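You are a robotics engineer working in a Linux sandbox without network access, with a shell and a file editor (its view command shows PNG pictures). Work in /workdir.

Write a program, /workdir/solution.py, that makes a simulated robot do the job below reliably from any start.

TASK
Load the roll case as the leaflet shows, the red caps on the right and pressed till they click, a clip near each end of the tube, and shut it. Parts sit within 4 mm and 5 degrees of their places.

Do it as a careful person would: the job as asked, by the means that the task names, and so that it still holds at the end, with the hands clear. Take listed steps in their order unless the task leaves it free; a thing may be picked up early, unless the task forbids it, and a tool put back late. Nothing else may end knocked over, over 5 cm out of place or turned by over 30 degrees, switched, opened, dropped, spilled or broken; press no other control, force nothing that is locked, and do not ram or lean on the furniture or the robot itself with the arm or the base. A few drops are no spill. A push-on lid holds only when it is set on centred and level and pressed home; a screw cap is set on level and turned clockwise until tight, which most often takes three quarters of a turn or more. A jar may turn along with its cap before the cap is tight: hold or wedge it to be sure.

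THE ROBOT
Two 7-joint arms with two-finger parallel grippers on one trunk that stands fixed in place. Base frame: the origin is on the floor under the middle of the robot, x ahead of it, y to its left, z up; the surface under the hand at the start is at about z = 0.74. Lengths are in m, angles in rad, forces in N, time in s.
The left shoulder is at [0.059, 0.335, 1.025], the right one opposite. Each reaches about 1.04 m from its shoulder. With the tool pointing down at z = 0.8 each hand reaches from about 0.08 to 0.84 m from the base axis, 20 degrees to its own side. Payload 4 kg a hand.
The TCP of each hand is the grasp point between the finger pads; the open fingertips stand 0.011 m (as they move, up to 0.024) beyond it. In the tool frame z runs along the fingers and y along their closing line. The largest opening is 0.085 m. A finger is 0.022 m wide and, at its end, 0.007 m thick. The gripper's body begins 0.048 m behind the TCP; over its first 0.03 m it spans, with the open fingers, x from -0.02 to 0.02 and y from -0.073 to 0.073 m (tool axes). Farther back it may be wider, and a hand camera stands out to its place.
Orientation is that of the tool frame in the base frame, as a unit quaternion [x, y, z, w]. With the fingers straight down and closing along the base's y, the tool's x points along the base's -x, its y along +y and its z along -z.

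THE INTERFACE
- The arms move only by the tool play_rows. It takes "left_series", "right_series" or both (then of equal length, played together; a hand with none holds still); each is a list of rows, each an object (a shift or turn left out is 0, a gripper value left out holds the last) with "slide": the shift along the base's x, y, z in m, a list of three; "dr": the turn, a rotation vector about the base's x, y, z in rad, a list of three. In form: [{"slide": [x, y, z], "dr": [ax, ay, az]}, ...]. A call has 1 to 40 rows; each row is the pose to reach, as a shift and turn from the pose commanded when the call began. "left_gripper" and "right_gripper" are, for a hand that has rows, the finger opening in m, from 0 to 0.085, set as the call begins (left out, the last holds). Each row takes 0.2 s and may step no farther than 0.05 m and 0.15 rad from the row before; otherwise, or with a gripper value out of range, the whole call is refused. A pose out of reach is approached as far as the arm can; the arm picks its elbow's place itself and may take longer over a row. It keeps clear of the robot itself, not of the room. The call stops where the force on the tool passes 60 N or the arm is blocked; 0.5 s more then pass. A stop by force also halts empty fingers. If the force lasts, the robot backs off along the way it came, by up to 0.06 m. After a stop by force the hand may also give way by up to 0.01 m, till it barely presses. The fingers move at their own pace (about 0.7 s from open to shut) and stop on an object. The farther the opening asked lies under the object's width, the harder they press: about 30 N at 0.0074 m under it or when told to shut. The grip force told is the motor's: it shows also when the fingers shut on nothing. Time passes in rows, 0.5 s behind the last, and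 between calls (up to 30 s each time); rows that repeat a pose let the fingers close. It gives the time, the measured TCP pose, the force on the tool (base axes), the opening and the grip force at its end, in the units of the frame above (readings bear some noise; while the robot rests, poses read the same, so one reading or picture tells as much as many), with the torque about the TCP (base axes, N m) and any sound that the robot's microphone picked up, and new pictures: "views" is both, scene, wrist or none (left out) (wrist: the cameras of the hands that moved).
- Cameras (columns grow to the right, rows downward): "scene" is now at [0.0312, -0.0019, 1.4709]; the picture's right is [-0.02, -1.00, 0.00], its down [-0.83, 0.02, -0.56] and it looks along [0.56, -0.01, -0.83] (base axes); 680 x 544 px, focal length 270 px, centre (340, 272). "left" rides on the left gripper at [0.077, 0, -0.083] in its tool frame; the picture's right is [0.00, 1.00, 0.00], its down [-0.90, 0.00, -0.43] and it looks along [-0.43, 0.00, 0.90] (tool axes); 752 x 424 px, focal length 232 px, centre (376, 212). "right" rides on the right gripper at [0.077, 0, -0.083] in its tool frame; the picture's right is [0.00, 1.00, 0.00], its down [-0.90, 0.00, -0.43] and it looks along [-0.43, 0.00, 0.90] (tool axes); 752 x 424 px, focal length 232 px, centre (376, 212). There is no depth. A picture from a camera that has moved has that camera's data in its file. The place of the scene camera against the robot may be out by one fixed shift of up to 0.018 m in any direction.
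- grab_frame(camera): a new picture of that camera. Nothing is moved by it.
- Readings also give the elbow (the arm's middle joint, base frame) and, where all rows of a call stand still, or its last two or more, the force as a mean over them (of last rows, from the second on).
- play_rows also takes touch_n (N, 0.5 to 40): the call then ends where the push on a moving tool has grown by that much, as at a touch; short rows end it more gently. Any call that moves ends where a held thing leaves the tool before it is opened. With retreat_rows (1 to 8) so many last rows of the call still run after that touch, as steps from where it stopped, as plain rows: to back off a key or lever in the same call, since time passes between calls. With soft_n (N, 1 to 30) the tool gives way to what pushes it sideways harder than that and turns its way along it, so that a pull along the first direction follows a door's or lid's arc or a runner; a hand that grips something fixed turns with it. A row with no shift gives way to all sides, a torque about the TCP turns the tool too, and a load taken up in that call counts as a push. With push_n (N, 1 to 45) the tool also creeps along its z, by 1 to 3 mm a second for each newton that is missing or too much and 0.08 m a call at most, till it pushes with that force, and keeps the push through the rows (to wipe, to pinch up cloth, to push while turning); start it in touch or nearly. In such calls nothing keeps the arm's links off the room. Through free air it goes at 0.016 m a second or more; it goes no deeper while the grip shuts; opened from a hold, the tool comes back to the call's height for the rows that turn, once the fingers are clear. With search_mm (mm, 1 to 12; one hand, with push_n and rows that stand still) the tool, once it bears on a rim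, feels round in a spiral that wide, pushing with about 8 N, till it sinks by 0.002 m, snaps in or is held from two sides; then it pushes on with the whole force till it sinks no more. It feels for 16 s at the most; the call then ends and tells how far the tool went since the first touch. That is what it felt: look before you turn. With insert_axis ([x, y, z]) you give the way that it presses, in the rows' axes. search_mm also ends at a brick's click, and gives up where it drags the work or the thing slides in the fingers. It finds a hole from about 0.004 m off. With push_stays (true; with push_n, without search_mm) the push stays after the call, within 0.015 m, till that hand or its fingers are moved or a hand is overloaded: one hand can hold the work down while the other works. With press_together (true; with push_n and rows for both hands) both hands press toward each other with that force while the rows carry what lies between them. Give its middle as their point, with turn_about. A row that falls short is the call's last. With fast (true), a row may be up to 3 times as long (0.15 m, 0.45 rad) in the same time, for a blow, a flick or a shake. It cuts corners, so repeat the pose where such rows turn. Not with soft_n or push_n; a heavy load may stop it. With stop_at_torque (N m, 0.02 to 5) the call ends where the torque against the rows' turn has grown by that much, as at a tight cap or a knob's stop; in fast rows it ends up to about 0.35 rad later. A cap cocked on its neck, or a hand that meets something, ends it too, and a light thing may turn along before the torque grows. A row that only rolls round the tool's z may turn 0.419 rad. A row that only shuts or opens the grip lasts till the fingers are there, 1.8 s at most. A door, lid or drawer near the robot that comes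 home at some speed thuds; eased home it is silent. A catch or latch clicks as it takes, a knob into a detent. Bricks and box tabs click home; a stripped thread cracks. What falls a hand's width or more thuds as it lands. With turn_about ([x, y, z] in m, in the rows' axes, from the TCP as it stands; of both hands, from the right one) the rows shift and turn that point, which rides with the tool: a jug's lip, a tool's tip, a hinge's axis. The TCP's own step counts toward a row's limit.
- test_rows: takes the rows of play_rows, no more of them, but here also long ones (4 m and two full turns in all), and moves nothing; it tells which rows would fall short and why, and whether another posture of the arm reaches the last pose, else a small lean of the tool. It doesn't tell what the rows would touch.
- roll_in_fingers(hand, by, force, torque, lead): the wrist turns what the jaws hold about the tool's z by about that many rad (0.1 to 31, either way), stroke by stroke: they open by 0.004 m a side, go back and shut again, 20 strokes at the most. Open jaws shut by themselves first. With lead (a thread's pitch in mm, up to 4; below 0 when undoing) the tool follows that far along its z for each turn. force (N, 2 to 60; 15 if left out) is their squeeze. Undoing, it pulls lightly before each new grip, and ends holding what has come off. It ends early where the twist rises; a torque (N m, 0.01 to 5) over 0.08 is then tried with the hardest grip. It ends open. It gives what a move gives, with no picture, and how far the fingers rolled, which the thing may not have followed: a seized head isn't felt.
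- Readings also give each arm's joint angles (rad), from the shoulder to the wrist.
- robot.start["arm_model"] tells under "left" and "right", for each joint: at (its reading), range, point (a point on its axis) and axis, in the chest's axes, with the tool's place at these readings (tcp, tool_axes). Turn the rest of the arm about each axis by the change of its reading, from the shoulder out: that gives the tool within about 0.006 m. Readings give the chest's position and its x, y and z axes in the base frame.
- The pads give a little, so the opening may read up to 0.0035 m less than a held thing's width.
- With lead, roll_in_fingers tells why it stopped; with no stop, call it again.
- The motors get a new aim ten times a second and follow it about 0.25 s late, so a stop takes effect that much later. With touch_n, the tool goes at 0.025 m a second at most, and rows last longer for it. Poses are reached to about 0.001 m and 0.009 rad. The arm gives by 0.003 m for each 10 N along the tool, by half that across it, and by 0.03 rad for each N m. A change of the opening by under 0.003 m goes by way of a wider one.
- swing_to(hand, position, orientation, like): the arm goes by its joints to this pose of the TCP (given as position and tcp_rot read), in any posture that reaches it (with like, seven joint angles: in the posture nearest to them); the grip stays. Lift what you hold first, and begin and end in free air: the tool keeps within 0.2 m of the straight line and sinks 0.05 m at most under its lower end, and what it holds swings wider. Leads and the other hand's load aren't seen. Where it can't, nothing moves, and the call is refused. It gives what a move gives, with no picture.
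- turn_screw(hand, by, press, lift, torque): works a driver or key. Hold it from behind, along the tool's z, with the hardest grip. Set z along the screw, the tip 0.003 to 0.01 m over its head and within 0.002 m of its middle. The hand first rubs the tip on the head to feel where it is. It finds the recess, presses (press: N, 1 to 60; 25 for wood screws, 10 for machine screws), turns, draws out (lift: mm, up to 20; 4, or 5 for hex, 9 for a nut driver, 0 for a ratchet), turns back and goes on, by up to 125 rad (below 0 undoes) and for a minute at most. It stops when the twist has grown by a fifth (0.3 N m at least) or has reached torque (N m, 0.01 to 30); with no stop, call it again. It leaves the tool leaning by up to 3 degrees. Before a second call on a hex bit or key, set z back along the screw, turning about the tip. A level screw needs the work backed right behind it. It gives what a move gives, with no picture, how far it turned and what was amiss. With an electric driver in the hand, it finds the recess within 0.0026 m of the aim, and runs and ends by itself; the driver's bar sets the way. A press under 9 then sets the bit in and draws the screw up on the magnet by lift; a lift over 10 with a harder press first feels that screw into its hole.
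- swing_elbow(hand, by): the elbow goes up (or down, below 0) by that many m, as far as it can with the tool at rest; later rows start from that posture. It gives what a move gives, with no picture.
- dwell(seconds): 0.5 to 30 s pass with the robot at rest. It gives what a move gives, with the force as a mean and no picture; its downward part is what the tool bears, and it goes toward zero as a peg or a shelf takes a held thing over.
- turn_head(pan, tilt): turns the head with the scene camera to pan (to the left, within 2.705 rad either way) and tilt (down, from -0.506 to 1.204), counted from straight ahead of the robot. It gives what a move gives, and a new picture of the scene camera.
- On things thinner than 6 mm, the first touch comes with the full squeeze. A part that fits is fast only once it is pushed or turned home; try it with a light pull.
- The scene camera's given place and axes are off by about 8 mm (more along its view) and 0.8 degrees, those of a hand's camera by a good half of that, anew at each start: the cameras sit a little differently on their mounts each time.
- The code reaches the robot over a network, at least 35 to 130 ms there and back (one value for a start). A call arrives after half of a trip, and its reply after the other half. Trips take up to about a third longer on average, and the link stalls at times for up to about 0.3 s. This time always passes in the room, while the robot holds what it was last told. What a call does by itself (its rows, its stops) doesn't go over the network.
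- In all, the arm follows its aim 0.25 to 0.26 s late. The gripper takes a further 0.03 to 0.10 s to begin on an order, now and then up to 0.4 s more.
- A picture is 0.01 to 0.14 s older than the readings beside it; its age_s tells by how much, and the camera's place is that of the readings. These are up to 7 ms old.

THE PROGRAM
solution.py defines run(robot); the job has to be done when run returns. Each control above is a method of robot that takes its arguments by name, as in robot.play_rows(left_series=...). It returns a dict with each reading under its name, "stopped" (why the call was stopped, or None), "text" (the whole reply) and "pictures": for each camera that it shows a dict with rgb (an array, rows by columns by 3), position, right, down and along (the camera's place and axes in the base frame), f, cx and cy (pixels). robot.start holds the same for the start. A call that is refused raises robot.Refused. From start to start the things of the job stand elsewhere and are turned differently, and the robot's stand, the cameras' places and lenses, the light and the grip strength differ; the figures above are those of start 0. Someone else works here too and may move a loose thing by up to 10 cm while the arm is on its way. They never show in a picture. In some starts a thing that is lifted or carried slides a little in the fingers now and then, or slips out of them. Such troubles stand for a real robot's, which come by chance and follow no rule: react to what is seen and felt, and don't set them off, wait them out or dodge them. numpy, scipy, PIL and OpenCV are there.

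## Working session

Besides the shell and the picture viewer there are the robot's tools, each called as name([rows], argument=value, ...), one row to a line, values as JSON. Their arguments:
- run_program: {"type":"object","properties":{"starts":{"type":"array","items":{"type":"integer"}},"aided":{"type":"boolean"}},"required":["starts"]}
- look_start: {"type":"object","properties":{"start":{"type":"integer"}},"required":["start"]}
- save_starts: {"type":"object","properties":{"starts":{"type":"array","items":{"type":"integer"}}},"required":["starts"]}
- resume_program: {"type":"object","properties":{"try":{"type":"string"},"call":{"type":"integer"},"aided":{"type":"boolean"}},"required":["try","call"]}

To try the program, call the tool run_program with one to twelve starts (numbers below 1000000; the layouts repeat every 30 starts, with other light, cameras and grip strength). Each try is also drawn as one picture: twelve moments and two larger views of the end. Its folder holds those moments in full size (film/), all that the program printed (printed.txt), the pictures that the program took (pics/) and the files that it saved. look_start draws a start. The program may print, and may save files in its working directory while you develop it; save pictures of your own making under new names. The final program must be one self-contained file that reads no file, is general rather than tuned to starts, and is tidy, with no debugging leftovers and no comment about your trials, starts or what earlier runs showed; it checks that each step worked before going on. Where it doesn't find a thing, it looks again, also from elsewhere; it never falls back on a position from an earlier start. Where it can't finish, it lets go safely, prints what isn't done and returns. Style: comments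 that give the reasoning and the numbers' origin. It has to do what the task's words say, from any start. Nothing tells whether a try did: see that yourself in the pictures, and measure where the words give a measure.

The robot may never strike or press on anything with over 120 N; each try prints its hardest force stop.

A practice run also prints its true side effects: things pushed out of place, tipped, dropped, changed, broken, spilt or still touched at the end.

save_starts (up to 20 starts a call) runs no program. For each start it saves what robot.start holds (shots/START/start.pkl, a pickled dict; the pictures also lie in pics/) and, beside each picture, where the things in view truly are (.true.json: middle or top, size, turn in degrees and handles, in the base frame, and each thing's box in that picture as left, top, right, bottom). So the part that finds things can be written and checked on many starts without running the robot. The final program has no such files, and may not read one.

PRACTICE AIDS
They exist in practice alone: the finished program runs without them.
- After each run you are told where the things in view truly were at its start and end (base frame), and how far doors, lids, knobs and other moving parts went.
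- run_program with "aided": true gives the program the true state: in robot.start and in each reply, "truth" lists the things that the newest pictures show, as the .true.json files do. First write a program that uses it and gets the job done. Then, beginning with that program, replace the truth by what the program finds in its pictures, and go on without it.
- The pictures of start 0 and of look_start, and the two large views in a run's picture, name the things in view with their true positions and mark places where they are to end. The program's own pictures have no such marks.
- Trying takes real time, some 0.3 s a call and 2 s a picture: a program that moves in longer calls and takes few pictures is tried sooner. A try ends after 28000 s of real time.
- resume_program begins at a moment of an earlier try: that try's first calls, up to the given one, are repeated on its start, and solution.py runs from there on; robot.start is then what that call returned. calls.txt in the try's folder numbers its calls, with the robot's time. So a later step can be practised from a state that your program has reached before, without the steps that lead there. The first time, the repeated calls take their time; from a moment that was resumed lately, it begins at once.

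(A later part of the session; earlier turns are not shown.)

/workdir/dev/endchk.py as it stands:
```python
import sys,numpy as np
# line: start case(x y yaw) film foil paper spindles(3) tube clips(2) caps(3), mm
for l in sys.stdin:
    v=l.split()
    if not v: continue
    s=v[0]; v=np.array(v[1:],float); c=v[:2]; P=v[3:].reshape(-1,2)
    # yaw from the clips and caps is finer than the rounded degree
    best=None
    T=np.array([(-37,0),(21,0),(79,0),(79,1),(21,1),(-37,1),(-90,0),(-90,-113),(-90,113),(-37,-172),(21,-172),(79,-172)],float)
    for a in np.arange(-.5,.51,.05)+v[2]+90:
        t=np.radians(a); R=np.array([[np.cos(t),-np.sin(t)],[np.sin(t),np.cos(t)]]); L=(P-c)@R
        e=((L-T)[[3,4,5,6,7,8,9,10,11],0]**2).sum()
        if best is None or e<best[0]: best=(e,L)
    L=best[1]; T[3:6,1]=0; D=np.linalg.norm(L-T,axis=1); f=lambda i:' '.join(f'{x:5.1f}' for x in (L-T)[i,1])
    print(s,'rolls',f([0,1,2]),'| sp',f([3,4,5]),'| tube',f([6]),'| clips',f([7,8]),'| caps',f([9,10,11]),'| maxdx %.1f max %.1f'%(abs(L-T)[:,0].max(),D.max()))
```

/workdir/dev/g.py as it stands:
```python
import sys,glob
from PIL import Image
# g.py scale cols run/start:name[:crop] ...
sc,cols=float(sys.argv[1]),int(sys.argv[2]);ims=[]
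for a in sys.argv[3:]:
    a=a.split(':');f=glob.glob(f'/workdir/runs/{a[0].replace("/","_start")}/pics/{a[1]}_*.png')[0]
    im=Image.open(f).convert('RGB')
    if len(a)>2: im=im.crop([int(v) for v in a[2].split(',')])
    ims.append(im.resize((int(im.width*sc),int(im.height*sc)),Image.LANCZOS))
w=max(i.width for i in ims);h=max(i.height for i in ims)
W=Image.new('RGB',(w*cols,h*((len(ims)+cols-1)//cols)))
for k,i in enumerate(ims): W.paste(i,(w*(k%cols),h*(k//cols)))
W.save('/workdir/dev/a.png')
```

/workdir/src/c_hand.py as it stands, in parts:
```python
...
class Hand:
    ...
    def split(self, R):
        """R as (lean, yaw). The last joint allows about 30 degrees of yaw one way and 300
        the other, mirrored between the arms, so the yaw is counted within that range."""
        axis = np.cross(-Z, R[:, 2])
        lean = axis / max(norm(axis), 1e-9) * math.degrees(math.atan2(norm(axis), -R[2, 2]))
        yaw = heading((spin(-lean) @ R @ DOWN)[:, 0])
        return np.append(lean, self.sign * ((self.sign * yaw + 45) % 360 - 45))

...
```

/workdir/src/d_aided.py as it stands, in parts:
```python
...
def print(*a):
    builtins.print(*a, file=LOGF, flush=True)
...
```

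```bash
cd /workdir && python dev/endchk.py <<'E'
424 514 -98 -93 477 -98 535 -101 593 -102 593 -101 535 -98 478 -96 425 -94 420 -208 431 18 470 -269 527 -271 585 -274
425 508 -21 -105 473 -11 527 -26 586 -42 585 -41 528 -26 472 -10 421 2 392 -107 452 112 427 -177 483 -193 539 -208
426 534 -45 -94 497 -42 555 -46 614 -48 614 -49 555 -45 497 -41 445 -40 438 -152 452 73 487 -214 545 -218 603 -221
427 490 -129 -91 454 -129 511 -131 570 -132 570 -129 511 -128 454 -128 401 -127 400 -242 402 -14 451 -301 510 -301 568 -302
428 632 -24 -102 596 -17 652 -28 709 -41 709 -40 652 -28 596 -15 545 -6 521 -116 569 104 558 -184 615 -197 672 -209
429 499 -28 -86 463 -30 520 -28 578 -22 578 -21 520 -26 462 -30 410 -34 419 -149 401 76 476 -203 533 -198 591 -194
505 517 -44 -90 480 -46 539 -45 597 -44 596 -43 538 -43 480 -45 429 -44 430 -159 428 68 481 -218 539 -216 597 -216
520 460 16 -80 422 9 481 20 538 30 538 31 480 20 423 10 371 1 391 -113 352 112 453 -160 510 -150 568 -140
551 560 47 -94 522 49 581 44 638 42 638 40 581 46 523 50 470 54 462 -61 479 166 510 -122 568 -126 626 -133
582 599 1 -91 562 1 620 1 678 -1 678 1 620 2 562 3 509 3 507 -108 512 117 557 -170 616 -171 675 -172
613 501 22 -91 466 23 522 21 581 20 580 22 522 23 465 24 412 24 410 -88 414 137 461 -149 519 -150 577 -151
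644 626 25 -102 590 32 647 21 704 9 703 9 647 21 590 34 539 44 515 -67 563 154 553 -135 610 -147 666 -160
E
cmp solution.py dev/solution_tidy_1150.py && echo same; cat runs/052_*/printed.txt
```

```text
424 rolls  -1.7  -2.0  -0.4 | sp   0.6   1.0   0.4 | tube  -0.0 | clips  -1.2  -0.9 | caps  -0.8  -0.2  -0.6 | maxdx 1.8 max 2.0
425 rolls   0.4   0.2   0.3 | sp   1.0   0.4   1.1 | tube  -0.7 | clips  -0.5   0.6 | caps   0.2  -0.5  -0.3 | maxdx 1.8 max 1.8
426 rolls   0.7   0.3   1.9 | sp   0.9   1.3   1.7 | tube  -0.4 | clips   0.3  -0.2 | caps   0.4  -0.0   0.5 | maxdx 1.1 max 2.2
427 rolls  -0.3  -1.8  -2.3 | sp   0.7   1.2   0.7 | tube   1.2 | clips  -0.8   1.2 | caps  -0.3   0.2  -0.3 | maxdx 1.0 max 2.5
428 rolls  -1.0   0.4   0.1 | sp   1.0   0.4   1.0 | tube  -1.3 | clips  -0.8  -1.7 | caps  -0.2  -0.6   0.0 | maxdx 1.5 max 1.8
429 rolls   0.8  -1.6  -0.2 | sp   0.8   0.3   0.9 | tube   1.0 | clips  -1.4  -1.6 | caps  -0.7  -0.1  -0.7 | maxdx 1.0 max 1.7
505 rolls  -1.8  -1.1  -0.5 | sp   0.5   0.9  -0.8 | tube   0.5 | clips  -1.5  -0.5 | caps  -1.8  -0.1  -0.5 | maxdx 2.3 max 2.7
520 rolls  -0.4   0.3   0.4 | sp   1.4   0.5   0.5 | tube   0.5 | clips  -2.2   0.1 | caps  -0.2  -0.1  -0.2 | maxdx 1.6 max 2.2
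551 rolls  -0.9  -1.4   0.9 | sp  -1.1   0.6   0.2 | tube   0.2 | clips  -2.0  -0.4 | caps  -0.3   0.1  -2.5 | maxdx 1.0 max 2.6
582 rolls  -0.8   0.5  -0.2 | sp   1.8   1.5   1.2 | tube  -0.0 | clips   1.9   1.0 | caps   0.1   0.4   0.8 | maxdx 1.1 max 2.0
613 rolls   0.4  -0.6  -0.6 | sp   1.4   1.4   1.4 | tube   0.4 | clips   1.4   0.5 | caps   0.3   0.3   0.4 | maxdx 2.0 max 2.0
644 rolls  -0.9   0.6   1.1 | sp   0.8   0.6   1.1 | tube  -0.0 | clips  -0.6  -0.5 | caps   0.1   0.6  -0.2 | maxdx 1.2 max 1.4
same
the fingers met something above the spindle cap
the spindle cap has been moved
the spindle cap has been moved
```

View /workdir/runs/052_start425/film.png

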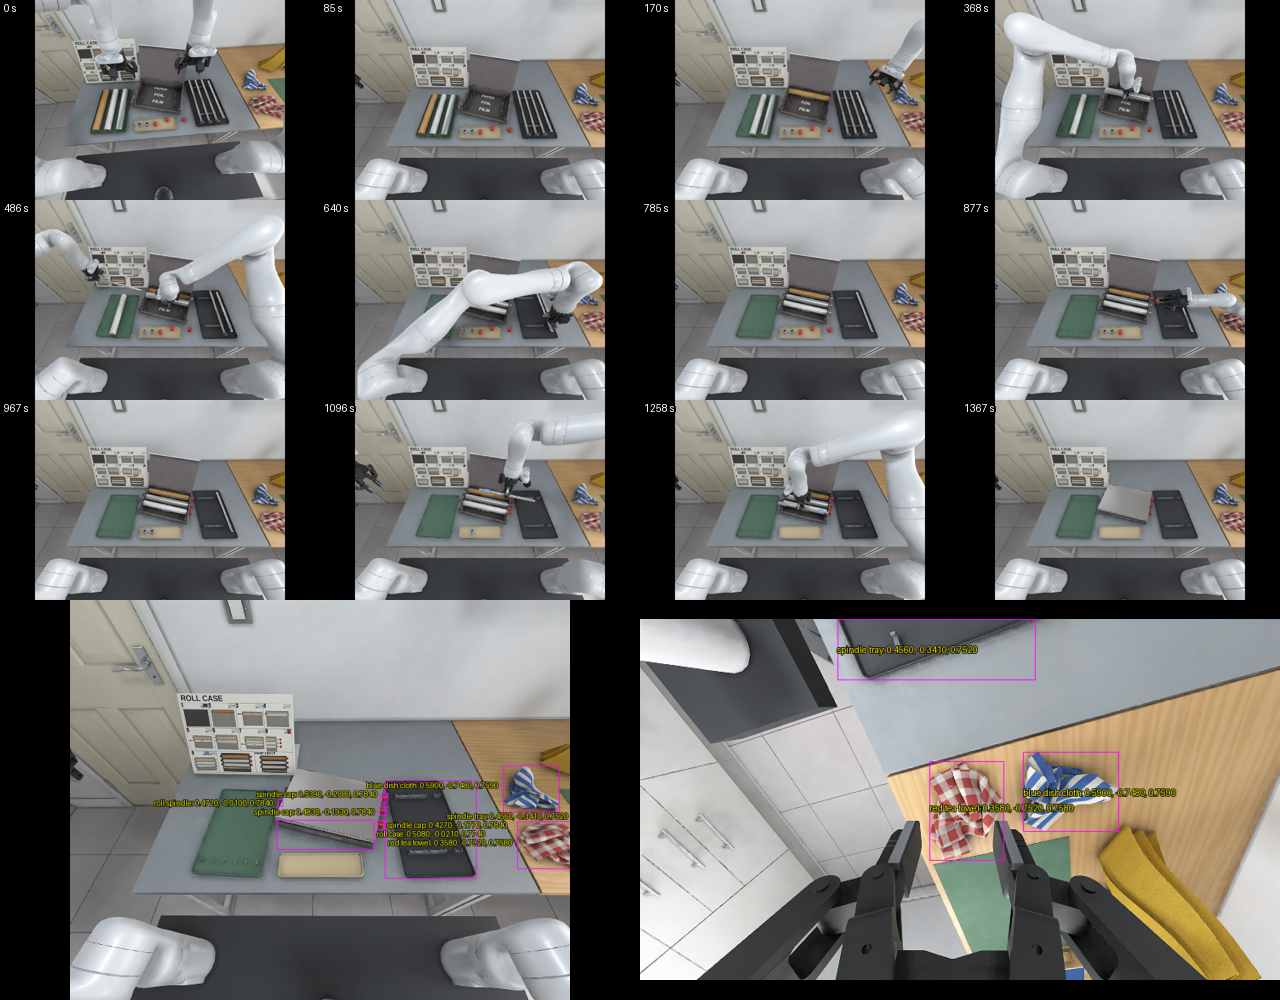

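run_program(starts=[1005,2026,3047,4068,5089,6110,7131,8152,9173,10194,11216,12237], aided=false)

```text
start 1005: the program ran to its end; ended at 1335 s after 1075 calls; force stops 0; side effects: none; picture: runs/053_start1005/film.png
truly, at the start (base frame, m): roll case middle [0.567, 0.083, 0.774], turned -81.0 degrees; clear film roll middle [0.475, 0.389, 0.762], turned -91.0 degrees; aluminium foil roll middle [0.474, 0.319, 0.762], turned -91.0 degrees; parchment roll middle [0.475, 0.459, 0.763], turned -91.0 degrees; roll spindle middle [0.5, -0.169, 0.764], turned -90.0 degrees; roll spindle middle [0.5, -0.217, 0.764], turned -90.0 degrees; roll spindle middle [0.5, -0.265, 0.764], turned -90.0 degrees; guide tube middle [0.5, -0.313, 0.764], turned -90.0 degrees; guide clip middle [0.34, 0.186, 0.759], turned 13.0 degrees; guide clip middle [0.364, 0.122, 0.759], turned -86.0 degrees; spindle cap middle [0.298, 0.041, 0.75], turned 66.0 degrees; spindle cap middle [0.353, -0.026, 0.754], turned -180.0 degrees; spindle cap middle [0.365, -0.098, 0.75], turned 116.0 degrees; spindle tray middle [0.5, -0.24, 0.752], turned -90.0 degrees; roll case lid middle [0.723, 0.11, 0.917], turned to 112.0 degrees (shut 0.0, open 112.0); fittings tray middle [0.367, 0.072, 0.745], turned -86.0 degrees
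truly, at the end (base frame, m): roll case middle [0.567, 0.084, 0.774], turned -81.0 degrees; clear film roll middle [0.531, 0.077, 0.777], turned 9.0 degrees; aluminium foil roll middle [0.587, 0.088, 0.777], turned 9.0 degrees; parchment roll middle [0.645, 0.097, 0.777], turned 9.0 degrees; roll spindle middle [0.644, 0.097, 0.784], turned -171.0 degrees; roll spindle middle [0.587, 0.088, 0.784], turned -170.0 degrees; roll spindle middle [0.53, 0.078, 0.784], turned -171.0 degrees; guide tube middle [0.479, 0.068, 0.792], turned -171.0 degrees; guide clip middle [0.498, -0.043, 0.791], turned -170.0 degrees; guide clip middle [0.461, 0.18, 0.791], turned 9.0 degrees; spindle cap middle [0.558, -0.092, 0.784], turned -171.0 degrees; spindle cap middle [0.616, -0.083, 0.784], turned -170.0 degrees; spindle cap middle [0.673, -0.073, 0.784], turned -171.0 degrees; red tea towel middle [0.408, -0.652, 0.758]; blue dish cloth middle [0.64, -0.648, 0.759]; roll tray middle [0.475, 0.389, 0.745], turned -91.0 degrees
truly, parts that move: roll case lid turns from 0 (shut) to 112 (open) degrees: 112 at the start, -0 to 112 on the way, -0 at the end

start 2026: the program ran to its end; ended at 1294 s after 1030 calls; force stops 0; side effects: none; picture: runs/053_start2026/film.png
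truly, at the start (base frame, m): roll case middle [0.603, 0.052, 0.774], turned -91.0 degrees; clear film roll middle [0.546, 0.381, 0.762], turned -84.0 degrees; aluminium foil roll middle [0.554, 0.312, 0.762], turned -84.0 degrees; parchment roll middle [0.539, 0.451, 0.763], turned -84.0 degrees; roll spindle middle [0.55, -0.168, 0.764], turned -90.0 degrees; roll spindle middle [0.55, -0.216, 0.764], turned -90.0 degrees; roll spindle middle [0.55, -0.264, 0.764], turned -90.0 degrees; guide tube middle [0.55, -0.312, 0.764], turned -90.0 degrees; guide clip middle [0.404, 0.166, 0.759], turned -91.0 degrees; guide clip middle [0.403, 0.12, 0.759], turned -91.0 degrees; spindle cap middle [0.403, 0.07, 0.754], turned 89.0 degrees; spindle cap middle [0.422, 0.02, 0.754], turned 81.0 degrees; spindle cap middle [0.382, -0.102, 0.75], turned -176.0 degrees; roll tray middle [0.546, 0.381, 0.745], turned -84.0 degrees; spindle tray middle [0.55, -0.24, 0.752], turned -90.0 degrees; roll case lid middle [0.762, 0.048, 0.917], turned to 112.0 degrees (shut 0.0, open 112.0)
truly, at the end (base frame, m): roll case middle [0.603, 0.05, 0.774], turned -91.0 degrees; clear film roll middle [0.566, 0.051, 0.776], turned -2.0 degrees; aluminium foil roll middle [0.623, 0.049, 0.777], turned -2.0 degrees; parchment roll middle [0.683, 0.05, 0.777], turned -1.0 degrees; roll spindle middle [0.683, 0.049, 0.784], turned 179.0 degrees; roll spindle middle [0.624, 0.051, 0.784], turned 178.0 degrees; roll spindle middle [0.566, 0.052, 0.784], turned 178.0 degrees; guide tube middle [0.514, 0.054, 0.792], turned 179.0 degrees; guide clip middle [0.511, -0.06, 0.791], turned 179.0 degrees; guide clip middle [0.516, 0.165, 0.791], turned -1.0 degrees; spindle cap middle [0.561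, -0.121, 0.784], turned -2.0 degrees; spindle cap middle [0.619, -0.122, 0.784], turned -2.0 degrees; spindle cap middle [0.679, -0.124, 0.784], turned 179.0 degrees; red tea towel middle [0.458, -0.652, 0.758]; roll tray middle [0.546, 0.381, 0.745], turned -84.0 degrees; blue dish cloth middle [0.69, -0.647, 0.759]
truly, parts that move: roll case lid turns from 0 (shut) to 112 (open) degrees: 112 at the start, -0 to 112 on the way, -0 at the end

start 3047: the program ran to its end; ended at 1413 s after 1094 calls; force stops 0; side effects: none; picture: runs/053_start3047/film.png
truly, at the start (base frame, m): roll case middle [0.563, 0.008, 0.774], turned -88.0 degrees; clear film roll middle [0.553, 0.302, 0.762], turned -89.0 degrees; aluminium foil roll middle [0.554, 0.232, 0.762], turned -89.0 degrees; parchment roll middle [0.553, 0.372, 0.763], turned -89.0 degrees; roll spindle middle [0.524, -0.265, 0.764], turned -87.0 degrees; roll spindle middle [0.526, -0.313, 0.764], turned -87.0 degrees; roll spindle middle [0.528, -0.361, 0.764], turned -87.0 degrees; guide tube middle [0.531, -0.409, 0.764], turned -87.0 degrees; guide clip middle [0.3, 0.176, 0.755], turned -30.0 degrees; guide clip middle [0.287, 0.071, 0.755], turned 163.0 degrees; spindle cap middle [0.36, -0.014, 0.754], turned 88.0 degrees; spindle cap middle [0.358, -0.062, 0.754], turned 88.0 degrees; spindle cap middle [0.362, -0.128, 0.754], turned -151.0 degrees; roll tray middle [0.553, 0.302, 0.745], turned -89.0 degrees; roll case lid middle [0.721, 0.012, 0.917], turned to 112.0 degrees (shut 0.0, open 112.0); fittings tray middle [0.36, -0.014, 0.745], turned -92.0 degrees
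truly, at the end (base frame, m): roll case middle [0.563, 0.008, 0.774], turned -88.0 degrees; clear film roll middle [0.526, 0.008, 0.777], turned 2.0 degrees; aluminium foil roll middle [0.582, 0.009, 0.777], turned 1.0 degrees; parchment roll middle [0.641, 0.01, 0.777], turned 2.0 degrees; roll spindle middle [0.642, 0.011, 0.784], turned -178.0 degrees; roll spindle middle [0.583, 0.009, 0.784], turned -179.0 degrees; roll spindle middle [0.526, 0.008, 0.784], turned -178.0 degrees; guide tube middle [0.473, 0.005, 0.792], turned -178.0 degrees; guide clip middle [0.476, -0.109, 0.791], turned -178.0 degrees; guide clip middle [0.47, 0.118, 0.791], turned -178.0 degrees; spindle cap middle [0.531, -0.165, 0.784], turned 1.0 degrees; spindle cap middle [0.588, -0.164, 0.784], turned 1.0 degrees; spindle cap middle [0.647, -0.162, 0.784], turned 2.0 degrees; red tea towel middle [0.408, -0.752, 0.758]; blue dish cloth middle [0.64, -0.747, 0.759]; spindle tray middle [0.527, -0.337, 0.752], turned -87.0 degrees
truly, parts that move: roll case lid turns from 0 (shut) to 112 (open) degrees: 112 at the start, -0 to 112 on the way, -0 at the end

start 4068: the program ran to its end; ended at 1322 s after 1032 calls; force stops 0; side effects: none; picture: runs/053_start4068/film.png
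truly, at the start (base frame, m): roll case middle [0.624, -0.037, 0.774], turned -86.0 degrees; clear film roll middle [0.573, 0.298, 0.762], turned -90.0 degrees; aluminium foil roll middle [0.573, 0.228, 0.762], turned -90.0 degrees; parchment roll middle [0.573, 0.368, 0.763], turned -90.0 degrees; roll spindle middle [0.545, -0.267, 0.764], turned -90.0 degrees; roll spindle middle [0.545, -0.315, 0.764], turned -90.0 degrees; roll spindle middle [0.545, -0.363, 0.764], turned -90.0 degrees; guide tube middle [0.545, -0.411, 0.764], turned -90.0 degrees; guide clip middle [0.408, 0.151, 0.755], turned -162.0 degrees; guide clip middle [0.405, 0.03, 0.759], turned -90.0 degrees; spindle cap middle [0.405, -0.02, 0.754], turned 90.0 degrees; spindle cap middle [0.405, -0.068, 0.754], turned 90.0 degrees; spindle cap middle [0.369, -0.187, 0.75], turned -178.0 degrees; roll tray middle [0.573, 0.298, 0.745], turned -90.0 degrees; spindle tray middle [0.545, -0.339, 0.752], turned -90.0 degrees; fittings tray middle [0.405, -0.02, 0.745], turned -90.0 degrees
truly, at the end (base frame, m): roll case middle [0.624, -0.04, 0.774], turned -87.0 degrees; clear film roll middle [0.587, -0.042, 0.776], turned 4.0 degrees; aluminium foil roll middle [0.646, -0.04, 0.776], turned 4.0 degrees; parchment roll middle [0.702, -0.036, 0.777], turned 3.0 degrees; roll spindle middle [0.703, -0.034, 0.784], turned -177.0 degrees; roll spindle middle [0.645, -0.038, 0.784], turned -176.0 degrees; roll spindle middle [0.587, -0.041, 0.784], turned -176.0 degrees; guide tube middle [0.535, -0.046, 0.792], turned -176.0 degrees; guide clip middle [0.542, -0.158, 0.791], turned 4.0 degrees; guide clip middle [0.528, 0.069, 0.791], turned 4.0 degrees; spindle cap middle [0.598, -0.214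, 0.784], turned 4.0 degrees; spindle cap middle [0.656, -0.21, 0.784], turned -176.0 degrees; spindle cap middle [0.713, -0.207, 0.784], turned -177.0 degrees; red tea towel middle [0.458, -0.752, 0.758]; spindle tray middle [0.545, -0.338, 0.752], turned -90.0 degrees
truly, parts that move: roll case lid turns from 0 (shut) to 112 (open) degrees: 112 at the start, -0 to 112 on the way, -0 at the end

start 5089: the program ran to its end; ended at 1582 s after 1284 calls; force stops 0; side effects: none; picture: runs/053_start5089/film.png
truly, at the start (base frame, m): roll case middle [0.536, -0.006, 0.774], turned -85.0 degrees; clear film roll middle [0.479, 0.296, 0.762], turned -90.0 degrees; aluminium foil roll middle [0.479, 0.226, 0.762], turned -90.0 degrees; parchment roll middle [0.48, 0.366, 0.763], turned -90.0 degrees; roll spindle middle [0.554, -0.257, 0.764], turned -92.0 degrees; roll spindle middle [0.552, -0.305, 0.764], turned -92.0 degrees; roll spindle middle [0.55, -0.353, 0.764], turned -92.0 degrees; guide tube middle [0.548, -0.401, 0.764], turned -92.0 degrees; guide clip middle [0.335, 0.13, 0.755], turned 8.0 degrees; guide clip middle [0.342, 0.021, 0.759], turned -94.0 degrees; spindle cap middle [0.339, -0.029, 0.754], turned 86.0 degrees; spindle cap middle [0.336, -0.077, 0.754], turned 86.0 degrees; spindle cap middle [0.314, -0.123, 0.754], turned 7.0 degrees; roll case lid middle [0.694, 0.007, 0.917], turned to 112.0 degrees (shut 0.0, open 112.0); roll tray middle [0.479, 0.296, 0.745], turned -90.0 degrees; spindle tray middle [0.551, -0.328, 0.752], turned -92.0 degrees
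truly, at the end (base frame, m): roll case middle [0.516, -0.029, 0.774], turned -83.0 degrees; clear film roll middle [0.479, -0.034, 0.777], turned 7.0 degrees; aluminium foil roll middle [0.535, -0.026, 0.777], turned 7.0 degrees; parchment roll middle [0.593, -0.02, 0.777], turned 7.0 degrees; roll spindle middle [0.594, -0.018, 0.784], turned -173.0 degrees; roll spindle middle [0.536, -0.025, 0.784], turned -173.0 degrees; roll spindle middle [0.479, -0.033, 0.784], turned -173.0 degrees; guide tube middle [0.428, -0.041, 0.792], turned -173.0 degrees; guide clip middle [0.442, -0.153, 0.791], turned -173.0 degrees; guide clip middle [0.413, 0.072, 0.791], turned 7.0 degrees; spindle cap middle [0.501, -0.205, 0.784], turned 7.0 degrees; spindle cap middle [0.558, -0.197, 0.784], turned 7.0 degrees; spindle cap middle [0.616, -0.189, 0.784], turned 7.0 degrees; red tea towel middle [0.408, -0.752, 0.758]; blue dish cloth middle [0.64, -0.747, 0.759]; spindle tray middle [0.551, -0.33, 0.752], turned -92.0 degrees
truly, parts that move: roll case lid turns from 0 (shut) to 112 (open) degrees: 112 at the start, -0 to 112 on the way, -0 at the end
the case has been moved

start 6110: the program ran to its end; ended at 1456 s after 1164 calls; force stops 0; side effects: none; picture: runs/053_start6110/film.png
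truly, at the start (base frame, m): roll case middle [0.523, -0.08, 0.774], turned -97.0 degrees; clear film roll middle [0.475, 0.246, 0.762], turned -86.0 degrees; aluminium foil roll middle [0.479, 0.176, 0.762], turned -86.0 degrees; parchment roll middle [0.47, 0.316, 0.763], turned -86.0 degrees; roll spindle middle [0.437, -0.312, 0.764], turned -89.0 degrees; roll spindle middle [0.438, -0.36, 0.764], turned -89.0 degrees; roll spindle middle [0.438, -0.408, 0.764], turned -89.0 degrees; guide tube middle [0.439, -0.456, 0.764], turned -89.0 degrees; guide clip middle [0.264, 0.122, 0.755], turned -55.0 degrees; guide clip middle [0.319, -0.028, 0.759], turned -96.0 degrees; spindle cap middle [0.314, -0.078, 0.754], turned 84.0 degrees; spindle cap middle [0.309, -0.125, 0.754], turned 84.0 degrees; spindle cap middle [0.306, -0.188, 0.754], turned 73.0 degrees; roll tray middle [0.475, 0.246, 0.745], turned -86.0 degrees; roll case lid middle [0.68, -0.099, 0.917], turned to 112.0 degrees (shut 0.0, open 112.0); roll case leaflet middle [0.794, 0.202, 0.873], turned -88.0 degrees
truly, at the end (base frame, m): roll case middle [0.523, -0.079, 0.774], turned -97.0 degrees; clear film roll middle [0.486, -0.075, 0.777], turned -7.0 degrees; aluminium foil roll middle [0.544, -0.081, 0.776], turned -7.0 degrees; parchment roll middle [0.602, -0.09, 0.777], turned -7.0 degrees; roll spindle middle [0.601, -0.088, 0.784], turned 173.0 degrees; roll spindle middle [0.544, -0.081, 0.784], turned 173.0 degrees; roll spindle middle [0.486, -0.074, 0.784], turned 173.0 degrees; guide tube middle [0.434, -0.069, 0.792], turned 173.0 degrees; guide clip middle [0.42, -0.181, 0.791], turned 173.0 degrees; guide clip middle [0.448, 0.042, 0.791], turned 173.0 degrees; spindle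 cap middle [0.464, -0.245, 0.784], turned -7.0 degrees; spindle cap middle [0.523, -0.253, 0.784], turned 173.0 degrees; spindle cap middle [0.579, -0.26, 0.784], turned 173.0 degrees; red tea towel middle [0.358, -0.802, 0.758]; spindle tray middle [0.438, -0.387, 0.752], turned -89.0 degrees; blue dish cloth middle [0.59, -0.797, 0.759]
truly, parts that move: roll case lid turns from 0 (shut) to 112 (open) degrees: 112 at the start, -0 to 112 on the way, -0 at the end

start 7131: the program ran to its end; ended at 1612 s after 1268 calls; force stops 0; side effects: none; picture: runs/053_start7131/film.png
truly, at the start (base frame, m): roll case middle [0.521, 0.054, 0.774], turned -86.0 degrees; clear film roll middle [0.418, 0.396, 0.762], turned -92.0 degrees; aluminium foil roll middle [0.416, 0.326, 0.762], turned -92.0 degrees; parchment roll middle [0.42, 0.466, 0.763], turned -92.0 degrees; roll spindle middle [0.45, -0.169, 0.764], turned -90.0 degrees; roll spindle middle [0.45, -0.217, 0.764], turned -90.0 degrees; roll spindle middle [0.45, -0.265, 0.764], turned -90.0 degrees; guide tube middle [0.45, -0.313, 0.764], turned -90.0 degrees; guide clip middle [0.266, 0.222, 0.755], turned -3.0 degrees; guide clip middle [0.244, 0.039, 0.755], turned -42.0 degrees; spindle cap middle [0.305, 0.08, 0.754], turned 90.0 degrees; spindle cap middle [0.305, 0.032, 0.754], turned 90.0 degrees; spindle cap middle [0.273, -0.076, 0.75], turned -64.0 degrees; roll case lid middle [0.679, 0.065, 0.917], turned to 112.0 degrees (shut 0.0, open 112.0); spindle tray middle [0.45, -0.24, 0.752], turned -90.0 degrees; roll tray middle [0.418, 0.396, 0.745], turned -92.0 degrees
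truly, at the end (base frame, m): roll case middle [0.522, 0.051, 0.774], turned -87.0 degrees; clear film roll middle [0.484, 0.049, 0.777], turned 3.0 degrees; aluminium foil roll middle [0.542, 0.052, 0.777], turned 3.0 degrees; parchment roll middle [0.601, 0.054, 0.777], turned 3.0 degrees; roll spindle middle [0.601, 0.056, 0.784], turned -177.0 degrees; roll spindle middle [0.543, 0.053, 0.784], turned -177.0 degrees; roll spindle middle [0.485, 0.05, 0.784], turned -177.0 degrees; guide tube middle [0.433, 0.046, 0.792], turned -177.0 degrees; guide clip middle [0.439, -0.068, 0.791], turned -177.0 degrees; guide clip middle [0.427, 0.158, 0.791], turned 3.0 degrees; spindle cap middle [0.494, -0.123, 0.784], turned 3.0 degrees; spindle cap middle [0.553, -0.12, 0.784], turned 3.0 degrees; spindle cap middle [0.611, -0.116, 0.784], turned 3.0 degrees; red tea towel middle [0.358, -0.652, 0.758]; blue dish cloth middle [0.59, -0.648, 0.759]; roll tray middle [0.418, 0.396, 0.745], turned -92.0 degrees
truly, parts that move: roll case lid turns from 0 (shut) to 112 (open) degrees: 112 at the start, -0 to 112 on the way, -0 at the end

start 8152: the program ran to its end; ended at 1402 s after 1057 calls; force stops 0; side effects: none; picture: runs/053_start8152/film.png
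truly, at the start (base frame, m): roll case middle [0.605, -0.116, 0.774], turned -93.0 degrees; clear film roll middle [0.575, 0.204, 0.762], turned -89.0 degrees; aluminium foil roll middle [0.577, 0.134, 0.762], turned -89.0 degrees; parchment roll middle [0.574, 0.274, 0.763], turned -89.0 degrees; roll spindle middle [0.581, -0.348, 0.764], turned -88.0 degrees; roll spindle middle [0.583, -0.396, 0.764], turned -88.0 degrees; roll spindle middle [0.585, -0.444, 0.764], turned -88.0 degrees; guide tube middle [0.587, -0.492, 0.764], turned -88.0 degrees; guide clip middle [0.42, 0.043, 0.755], turned -76.0 degrees; guide clip middle [0.418, -0.078, 0.759], turned -100.0 degrees; spindle cap middle [0.41, -0.128, 0.754], turned 80.0 degrees; spindle cap middle [0.402, -0.175, 0.754], turned 80.0 degrees; spindle cap middle [0.383, -0.228, 0.754], turned 47.0 degrees; spindle tray middle [0.584, -0.419, 0.752], turned -88.0 degrees; roll case lid middle [0.763, -0.124, 0.917], turned to 112.0 degrees (shut 0.0, open 112.0); roll tray middle [0.575, 0.204, 0.745], turned -89.0 degrees
truly, at the end (base frame, m): roll case middle [0.605, -0.116, 0.774], turned -93.0 degrees; clear film roll middle [0.567, -0.113, 0.777], turned -3.0 degrees; aluminium foil roll middle [0.625, -0.116, 0.777], turned -3.0 degrees; parchment roll middle [0.684, -0.121, 0.777], turned -3.0 degrees; roll spindle middle [0.684, -0.119, 0.784], turned 177.0 degrees; roll spindle middle [0.626, -0.116, 0.784], turned 177.0 degrees; roll spindle middle [0.568, -0.113, 0.784], turned 177.0 degrees; guide tube middle [0.515, -0.11, 0.792], turned 177.0 degrees; guide clip middle [0.509, -0.223, 0.791], turned 177.0 degrees; guide clip middle [0.521, 0.002, 0.791], turned 177.0 degrees; spindle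 cap middle [0.559, -0.285, 0.784], turned -3.0 degrees; spindle cap middle [0.616, -0.288, 0.784], turned -4.0 degrees; spindle cap middle [0.675, -0.292, 0.784], turned -3.0 degrees; red tea towel middle [0.458, -0.852, 0.758]; spindle tray middle [0.584, -0.418, 0.752], turned -88.0 degrees
truly, parts that move: roll case lid turns from 0 (shut) to 112 (open) degrees: 112 at the start, -0 to 112 on the way, -0 at the end

start 9173: the program ran to its end; ended at 1347 s after 1135 calls; force stops 0; side effects: none; picture: runs/053_start9173/film.png
truly, at the start (base frame, m): roll case middle [0.512, -0.022, 0.774], turned -79.0 degrees; clear film roll middle [0.443, 0.304, 0.762], turned -95.0 degrees; aluminium foil roll middle [0.437, 0.234, 0.762], turned -95.0 degrees; parchment roll middle [0.449, 0.374, 0.763], turned -95.0 degrees; roll spindle middle [0.476, -0.256, 0.764], turned -88.0 degrees; roll spindle middle [0.477, -0.304, 0.764], turned -88.0 degrees; roll spindle middle [0.478, -0.352, 0.764], turned -88.0 degrees; guide tube middle [0.48, -0.4, 0.764], turned -88.0 degrees; guide clip middle [0.337, 0.138, 0.755], turned 121.0 degrees; guide clip middle [0.305, 0.03, 0.759], turned -90.0 degrees; spindle cap middle [0.305, -0.02, 0.754], turned 90.0 degrees; spindle cap middle [0.305, -0.068, 0.754], turned 90.0 degrees; spindle cap middle [0.298, -0.179, 0.75], turned -126.0 degrees; roll case lid middle [0.668, 0.008, 0.917], turned to 112.0 degrees (shut 0.0, open 112.0); roll tray middle [0.443, 0.304, 0.745], turned -95.0 degrees; spindle tray middle [0.478, -0.328, 0.752], turned -88.0 degrees
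truly, at the end (base frame, m): roll case middle [0.512, -0.022, 0.774], turned -79.0 degrees; clear film roll middle [0.476, -0.029, 0.776], turned 10.0 degrees; aluminium foil roll middle [0.532, -0.018, 0.777], turned 11.0 degrees; parchment roll middle [0.59, -0.009, 0.776], turned 11.0 degrees; roll spindle middle [0.59, -0.006, 0.784], turned -169.0 degrees; roll spindle middle [0.532, -0.017, 0.784], turned -169.0 degrees; roll spindle middle [0.475, -0.027, 0.784], turned -170.0 degrees; guide tube middle [0.424, -0.038, 0.792], turned -169.0 degrees; guide clip middle [0.445, -0.151, 0.791], turned 11.0 degrees; guide clip middle [0.403, 0.075, 0.791], turned 11.0 degrees; spindle cap middle [0.507, -0.198, 0.784], turned 10.0 degrees; spindle cap middle [0.565, -0.187, 0.784], turned -169.0 degrees; spindle cap middle [0.622, -0.176, 0.784], turned -169.0 degrees; red tea towel middle [0.358, -0.752, 0.758]; blue dish cloth middle [0.59, -0.747, 0.759]; spindle tray middle [0.478, -0.33, 0.752], turned -88.0 degrees
truly, parts that move: roll case lid turns from 0 (shut) to 112 (open) degrees: 112 at the start, -0 to 112 on the way, -0 at the end
the fingers met something above the guide clip

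start 10194: the program ran to its end; ended at 1297 s after 1053 calls; force stops 0; side effects: none; picture: runs/053_start10194/film.png
truly, at the start (base frame, m): roll case middle [0.593, -0.015, 0.774], turned -91.0 degrees; clear film roll middle [0.546, 0.302, 0.762], turned -95.0 degrees; aluminium foil roll middle [0.54, 0.233, 0.762], turned -95.0 degrees; parchment roll middle [0.553, 0.372, 0.763], turned -95.0 degrees; roll spindle middle [0.593, -0.266, 0.764], turned -84.0 degrees; roll spindle middle [0.598, -0.314, 0.764], turned -84.0 degrees; roll spindle middle [0.603, -0.361, 0.764], turned -84.0 degrees; guide tube middle [0.609, -0.409, 0.764], turned -84.0 degrees; guide clip middle [0.446, 0.149, 0.755], turned -112.0 degrees; guide clip middle [0.404, 0.09, 0.759], turned 121.0 degrees; spindle cap middle [0.405, -0.02, 0.754], turned 90.0 degrees; spindle cap middle [0.405, -0.068, 0.754], turned 90.0 degrees; spindle cap middle [0.43, -0.165, 0.75], turned -162.0 degrees; roll case lid middle [0.752, -0.018, 0.917], turned to 112.0 degrees (shut 0.0, open 112.0); roll tray middle [0.546, 0.302, 0.745], turned -95.0 degrees; spindle tray middle [0.601, -0.337, 0.752], turned -84.0 degrees
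truly, at the end (base frame, m): roll case middle [0.593, -0.015, 0.774], turned -91.0 degrees; clear film roll middle [0.555, -0.014, 0.777], turned -2.0 degrees; aluminium foil roll middle [0.615, -0.015, 0.777], turned -2.0 degrees; parchment roll middle [0.672, -0.017, 0.777], turned -1.0 degrees; roll spindle middle [0.672, -0.016, 0.784], turned 178.0 degrees; roll spindle middle [0.614, -0.014, 0.784], turned 178.0 degrees; roll spindle middle [0.556, -0.013, 0.784], turned 178.0 degrees; guide tube middle [0.504, -0.013, 0.792], turned 179.0 degrees; guide clip middle [0.501, -0.128, 0.791], turned 179.0 degrees; guide clip middle [0.506, 0.101, 0.791], turned 179.0 degrees; spindle cap middle [0.551, -0.186, 0.784], turned -179.0 degrees; spindle cap middle [0.609, -0.187, 0.784], turned -179.0 degrees; spindle cap middle [0.667, -0.189, 0.784], turned 178.0 degrees; red tea towel middle [0.458, -0.752, 0.758]
truly, parts that move: roll case lid turns from 0 (shut) to 112 (open) degrees: 112 at the start, -0 to 112 on the way, -0 at the end

start 11216: the program ran to its end; ended at 1493 s after 1169 calls; force stops 0; side effects: none; picture: runs/053_start11216/film.png
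truly, at the start (base frame, m): roll case middle [0.572, 0.015, 0.774], turned -81.0 degrees; clear film roll middle [0.529, 0.342, 0.762], turned -86.0 degrees; aluminium foil roll middle [0.534, 0.272, 0.762], turned -86.0 degrees; parchment roll middle [0.524, 0.412, 0.763], turned -86.0 degrees; roll spindle middle [0.481, -0.214, 0.764], turned -90.0 degrees; roll spindle middle [0.481, -0.262, 0.764], turned -90.0 degrees; roll spindle middle [0.481, -0.31, 0.764], turned -90.0 degrees; guide tube middle [0.48, -0.358, 0.764], turned -90.0 degrees; guide clip middle [0.307, 0.2, 0.755], turned 79.0 degrees; guide clip middle [0.355, 0.08, 0.759], turned -90.0 degrees; spindle cap middle [0.365, 0.028, 0.754], turned 71.0 degrees; spindle cap middle [0.355, -0.018, 0.754], turned 90.0 degrees; spindle cap middle [0.397, -0.148, 0.75], turned 92.0 degrees; spindle tray middle [0.481, -0.286, 0.752], turned -90.0 degrees; roll case lid middle [0.728, 0.039, 0.917], turned to 112.0 degrees (shut 0.0, open 112.0); fittings tray middle [0.355, 0.03, 0.745], turned -90.0 degrees
truly, at the end (base frame, m): roll case middle [0.572, 0.015, 0.774], turned -81.0 degrees; clear film roll middle [0.534, 0.01, 0.777], turned 9.0 degrees; aluminium foil roll middle [0.593, 0.016, 0.777], turned 8.0 degrees; parchment roll middle [0.648, 0.028, 0.777], turned 9.0 degrees; roll spindle middle [0.649, 0.028, 0.784], turned -171.0 degrees; roll spindle middle [0.593, 0.019, 0.784], turned -172.0 degrees; roll spindle middle [0.535, 0.011, 0.784], turned -172.0 degrees; guide tube middle [0.483, 0.003, 0.792], turned -171.0 degrees; guide clip middle [0.5, -0.11, 0.791], turned -171.0 degrees; guide clip middle [0.467, 0.113, 0.791], turned 9.0 degrees; spindle cap middle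 [0.561, -0.161, 0.784], turned 8.0 degrees; spindle cap middle [0.618, -0.152, 0.784], turned -164.0 degrees; spindle cap middle [0.675, -0.143, 0.784], turned -171.0 degrees; red tea towel middle [0.408, -0.702, 0.758]; blue dish cloth middle [0.64, -0.697, 0.759]; roll tray middle [0.529, 0.342, 0.745], turned -86.0 degrees
truly, parts that move: roll case lid turns from 0 (shut) to 112 (open) degrees: 112 at the start, -0 to 112 on the way, -0 at the end
the lid did not click shut

start 12237: the program ran to its end; ended at 1363 s after 1097 calls; force stops 0; side effects: none; picture: runs/053_start12237/film.png
truly, at the start (base frame, m): roll case middle [0.522, 0.037, 0.774], turned -81.0 degrees; clear film roll middle [0.431, 0.347, 0.762], turned -88.0 degrees; aluminium foil roll middle [0.434, 0.277, 0.762], turned -88.0 degrees; parchment roll middle [0.428, 0.417, 0.763], turned -88.0 degrees; roll spindle middle [0.454, -0.198, 0.764], turned -91.0 degrees; roll spindle middle [0.453, -0.246, 0.764], turned -91.0 degrees; roll spindle middle [0.451, -0.294, 0.764], turned -91.0 degrees; guide tube middle [0.45, -0.342, 0.764], turned -91.0 degrees; guide clip middle [0.322, 0.195, 0.75], turned 179.0 degrees; guide clip middle [0.319, 0.114, 0.759], turned -164.0 degrees; spindle cap middle [0.305, 0.03, 0.754], turned 90.0 degrees; spindle cap middle [0.305, -0.018, 0.754], turned 90.0 degrees; spindle cap middle [0.253, -0.12, 0.75], turned -150.0 degrees; roll case lid middle [0.678, 0.063, 0.917], turned to 112.0 degrees (shut 0.0, open 112.0); roll tray middle [0.431, 0.347, 0.745], turned -88.0 degrees; spindle tray middle [0.452, -0.269, 0.752], turned -91.0 degrees
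truly, at the end (base frame, m): roll case middle [0.522, 0.037, 0.774], turned -81.0 degrees; clear film roll middle [0.486, 0.031, 0.777], turned 10.0 degrees; aluminium foil roll middle [0.541, 0.04, 0.777], turned 10.0 degrees; parchment roll middle [0.601, 0.049, 0.777], turned 10.0 degrees; roll spindle middle [0.6, 0.051, 0.784], turned -170.0 degrees; roll spindle middle [0.542, 0.041, 0.784], turned -170.0 degrees; roll spindle middle [0.485, 0.031, 0.784], turned -170.0 degrees; guide tube middle [0.434, 0.022, 0.792], turned -171.0 degrees; guide clip middle [0.452, -0.089, 0.791], turned -171.0 degrees; guide clip middle [0.415, 0.133, 0.791], turned 9.0 degrees; spindle cap middle [0.515, -0.139, 0.784], turned -93.0 degrees; spindle cap middle [0.571, -0.13, 0.784], turned -170.0 degrees; spindle cap middle [0.629, -0.12, 0.784], turned -170.0 degrees; red tea towel middle [0.358, -0.702, 0.758]; blue dish cloth middle [0.59, -0.698, 0.759]; roll tray middle [0.431, 0.347, 0.745], turned -88.0 degrees
truly, parts that move: roll case lid turns from 0 (shut) to 112 (open) degrees: 112 at the start, -0 to 112 on the way, -0 at the end
```

```bash
cd /workdir && python dev/endchk.py <<'E' | cut -d'|' -f1,5,6
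1005 567 84 -81 531 77 587 88 645 97 644 97 587 88 530 78 479 68 498 -43 461 180 558 -92 616 -83 673 -73
2026 603 50 -91 566 51 623 49 683 50 683 49 624 51 566 52 514 54 511 -60 516 165 561 -121 619 -122 679 -124
3047 563 8 -88 526 8 582 9 641 10 642 11 583 9 526 8 473 5 476 -109 470 118 531 -165 588 -164 647 -162
4068 624 -40 -87 587 -42 646 -40 702 -36 703 -34 645 -38 587 -41 535 -46 542 -158 528 69 598 -214 656 -210 713 -207
5089 516 -29 -83 479 -34 535 -26 593 -20 594 -18 536 -25 479 -33 428 -41 442 -153 413 72 501 -205 558 -197 616 -189
6110 523 -79 -97 486 -75 544 -81 602 -90 601 -88 544 -81 486 -74 434 -69 420 -181 448 42 464 -245 523 -253 579 -260
7131 522 51 -87 484 49 542 52 601 54 601 56 543 53 485 50 433 46 439 -68 427 158 494 -123 553 -120 611 -116
8152 605 -116 -93 567 -113 625 -116 684 -121 684 -119 626 -116 568 -113 515 -110 509 -223 521 2 559 -285 616 -288 675 -292
9173 512 -22 -79 476 -29 532 -18 590 -9 590 -6 532 -17 475 -27 424 -38 445 -151 403 75 507 -198 565 -187 622 -176
10194 593 -15 -91 555 -14 615 -15 672 -17 672 -16 614 -14 556 -13 504 -13 501 -128 506 101 551 -186 609 -187 667 -189
11216 572 15 -81 534 10 593 16 648 28 649 28 593 19 535 11 483 3 500 -110 467 113 561 -161 618 -152 675 -143
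12237 522 37 -81 486 31 541 40 601 49 600 51 542 41 485 31 434 22 452 -89 415 133 515 -139 571 -130 629 -120
E
cat runs/053_start11216/printed.txt; tail -62 runs/053_start11216/calls.txt | awk '{printf "%s:%s:%s ",$1,$2,substr($4,1,6)}'; echo; ls runs/053_start11216/pics | grep png | sort -n | tail -7 | tr '\n' ' '; ls runs/053_start12237/pics | grep png | sort -n | tail -5 | tr '\n' ' '
a=$(ls runs/053_start12237/pics | grep right.png | sort -n | tail -2 | head -1 | cut -d_ -f1); L=$(ls runs/053_start11216/pics | grep scene.png | sort -n | tail -2 | cut -d_ -f1); python dev/g.py 1.6 3 053/12237:$a:20,0,280,200 $(for n in $L; do echo 053/11216:$n:200,90,460,290; done)
```

```text
1005 rolls  -1.1   0.7   0.2 | caps  -0.2  -0.7  -0.1 | maxdx 1.3 max 1.7
2026 rolls   0.1  -0.5   2.0 | caps   0.0   0.4  -0.1 | maxdx 1.2 max 2.2
3047 rolls   1.0   0.5  -0.1 | caps  -0.1  -0.6  -0.2 | maxdx 2.0 max 2.0
4068 rolls   0.3  -1.3  -0.8 | caps  -0.1   0.4  -0.1 | maxdx 1.0 max 1.9
5089 rolls  -0.3   0.6  -0.7 | caps  -0.7   0.1   0.7 | maxdx 1.8 max 1.9
6110 rolls  -0.7   0.7  -0.9 | caps  -0.1  -0.6  -0.5 | maxdx 1.0 max 2.5
7131 rolls   0.1  -0.1  -1.4 | caps  -0.2  -0.5   0.3 | maxdx 1.1 max 1.4
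8152 rolls   0.9   1.1  -0.7 | caps   0.8   0.8   0.0 | maxdx 1.1 max 1.5
9173 rolls  -0.2   0.2  -1.7 | caps  -0.0   0.0   0.3 | maxdx 0.9 max 2.7
10194 rolls   0.0   0.6   0.1 | caps  -0.0   0.5  -0.0 | maxdx 1.0 max 2.6
11216 rolls   0.7  -2.1   1.6 | caps  -0.4   0.0   0.5 | maxdx 1.9 max 2.5
12237 rolls   0.0  -0.2  -1.2 | caps  -0.4  -0.8  -0.5 | maxdx 1.8 max 1.8
the lid did not click shut
1108:1384.0:play_r 1109:1384.1:grab_f 1110:1386.0:play_r 1111:1387.4:play_r 1112:1389.4:play_r 1113:1390.6:play_r 1114:1391.6:play_r 1115:1392.7:turn_h 1116:1395.0:play_r 1117:1396.4:play_r 1118:1397.8:play_r 1119:1400.2:play_r 1120:1401.7:swing_ 1121:1403.1:play_r 1122:1404.2:turn_h 1123:1409.3:play_r 1124:1413.9:play_r 1125:1417.1:play_r 1126:1421.9:play_r 1127:1423.5:play_r 1128:1425.3:swing_ 1129:1426.5:play_r 1130:1427.4:play_r 1131:1428.4:play_r 1132:1430.0:swing_ 1133:1430.9:play_r 1134:1431.9:play_r 1135:1433.5:swing_ 1136:1434.8:play_r 1137:1435.7:play_r 1138:1436.9:play_r 1139:1438.9:play_r 1140:1440.1:play_r 1141:1441.5:swing_ 1142:1442.7:play_r 1143:1443.9:play_r 1144:1449.9:play_r 1145:1452.5:play_r 1146:1453.8:play_r 1147:1454.8:play_r 1148:1456.0:play_r 1149:1457.3:play_r 1150:1458.2:play_r 1151:1459.4:play_r 1152:1460.9:play_r 1153:1462.3:play_r 1154:1463.7:play_r 1155:1466.8:play_r 1156:1471.4:play_r 1157:1474.6:play_r 1158:1479.4:play_r 1159:1481.0:play_r 1160:1482.7:swing_ 1161:1483.8:play_r 1162:1484.6:play_r 1163:1485.5:play_r 1164:1487.3:swing_ 1165:1488.2:play_r 1166:1489.3:play_r 1167:1490.5:play_r 1168:1492.2:swing_ 1169:1493.0:play_r 
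1133_right.png 1137_right.png 1153_right.png 1157_right.png 1161_right.png 1167_scene.png 1174_scene.png 1113_right.png 1117_right.png 1121_right.png 1127_scene.png 1134_scene.png 
```

View /workdir/dev/a.png

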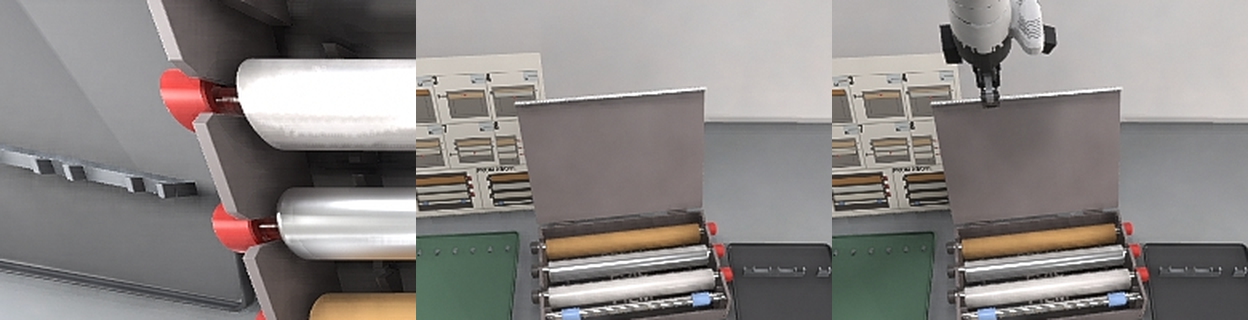

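```bash
cd /workdir && cat > solution.py <<'E'
from PIL import Image
import numpy as np
def run(robot):
    s = robot.start
    print([l[:120] for l in s['text'].split('\n') if 'joint' not in l and 'chest' not in l and 'elbow' not in l and 'moment' not in l and 'head' not in l])
    r = robot.grab_frame(camera='scene')
    print([t for t in r.get('truth', []) if 'case lid' in t['name']])
    Image.fromarray(np.asarray(r['pictures']['scene']['rgb'], np.uint8)).save('s.png')
    for c in ('left', 'right'):
        Image.fromarray(np.asarray(robot.grab_frame(camera=c)['pictures'][c]['rgb'], np.uint8)).save(c + '.png')
E
```

```text
(no output)
```

resume_program(try="053_start11216", call=1123, aided=true)

```text
start 11216: the program ran to its end; ended at 1410 s after 3 calls; force stops 0; side effects: none; picture: runs/054_start11216/film.png
truly, at the start (base frame, m): roll case middle [0.572, 0.015, 0.774], turned -81.0 degrees; clear film roll middle [0.529, 0.342, 0.762], turned -86.0 degrees; aluminium foil roll middle [0.534, 0.272, 0.762], turned -86.0 degrees; parchment roll middle [0.524, 0.412, 0.763], turned -86.0 degrees; roll spindle middle [0.481, -0.214, 0.764], turned -90.0 degrees; roll spindle middle [0.481, -0.262, 0.764], turned -90.0 degrees; roll spindle middle [0.481, -0.31, 0.764], turned -90.0 degrees; guide tube middle [0.48, -0.358, 0.764], turned -90.0 degrees; guide clip middle [0.307, 0.2, 0.755], turned 79.0 degrees; guide clip middle [0.355, 0.08, 0.759], turned -90.0 degrees; spindle cap middle [0.365, 0.028, 0.754], turned 71.0 degrees; spindle cap middle [0.355, -0.018, 0.754], turned 90.0 degrees; spindle cap middle [0.397, -0.148, 0.75], turned 92.0 degrees; spindle tray middle [0.481, -0.286, 0.752], turned -90.0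 degrees; roll case lid middle [0.728, 0.039, 0.917], turned to 112.0 degrees (shut 0.0, open 112.0); fittings tray middle [0.355, 0.03, 0.745], turned -90.0 degrees
truly, at the end (base frame, m): roll case middle [0.572, 0.015, 0.774], turned -81.0 degrees; clear film roll middle [0.534, 0.01, 0.777], turned 9.0 degrees; aluminium foil roll middle [0.593, 0.016, 0.776], turned 8.0 degrees; parchment roll middle [0.648, 0.028, 0.777], turned 9.0 degrees; roll spindle middle [0.649, 0.028, 0.784], turned -171.0 degrees; roll spindle middle [0.593, 0.019, 0.784], turned -172.0 degrees; roll spindle middle [0.535, 0.011, 0.784], turned -172.0 degrees; guide tube middle [0.483, 0.003, 0.792], turned -171.0 degrees; guide clip middle [0.5, -0.11, 0.791], turned -171.0 degrees; guide clip middle [0.467, 0.113, 0.791], turned 9.0 degrees; spindle cap middle [0.561, -0.161, 0.784], turned 8.0 degrees; spindle cap middle [0.618, -0.152, 0.784], turned -163.0 degrees; spindle cap middle [0.675, -0.143, 0.784], turned -171.0 degrees; roll case lid middle [0.729, 0.039, 0.917], turned to 112.0 degrees (shut 0.0, open 112.0); red tea towel middle [0.408, -0.702, 0.758]; roll case leaflet middle [0.85, 0.392, 0.873], turned -84.0 degrees
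truly, parts that move: roll case lid turns from 0 (shut) to 112 (open) degrees: 112 at the start, 112 to 112 on the way, 112 at the end
['time_s: 1409.3', 'left_position: [0.7478, 0.1039, 1.0207]', 'left_tcp_rot: [0.727, -0.629, 0.18, -0.21]', 'left_ft_force: [0.4, 0.9, 0.7]', 'left_finger_gap: 0.045', 'left_finger_force: 0.0', 'right_position: [0.4006, -0.6016, 1.0688]', 'right_tcp_rot: [0.0, 1.0, 0.001, -0.003]', 'right_ft_force: [-0.6, 0.2, -0.7]', 'right_finger_gap: 0.0854', 'right_finger_force: 0.1']
[{'name': 'roll case lid', 'centre': [0.729, 0.039, 0.917], 'handles': [[0.762, 0.044, 1.017]], 'moves': 'turns', 'axis': [-0.15, 0.99, 0.0], 'pivot': [0.683, 0.032, 0.808], 'now': 112.0, 'shut_open': [0.0, 112.0]}]
```

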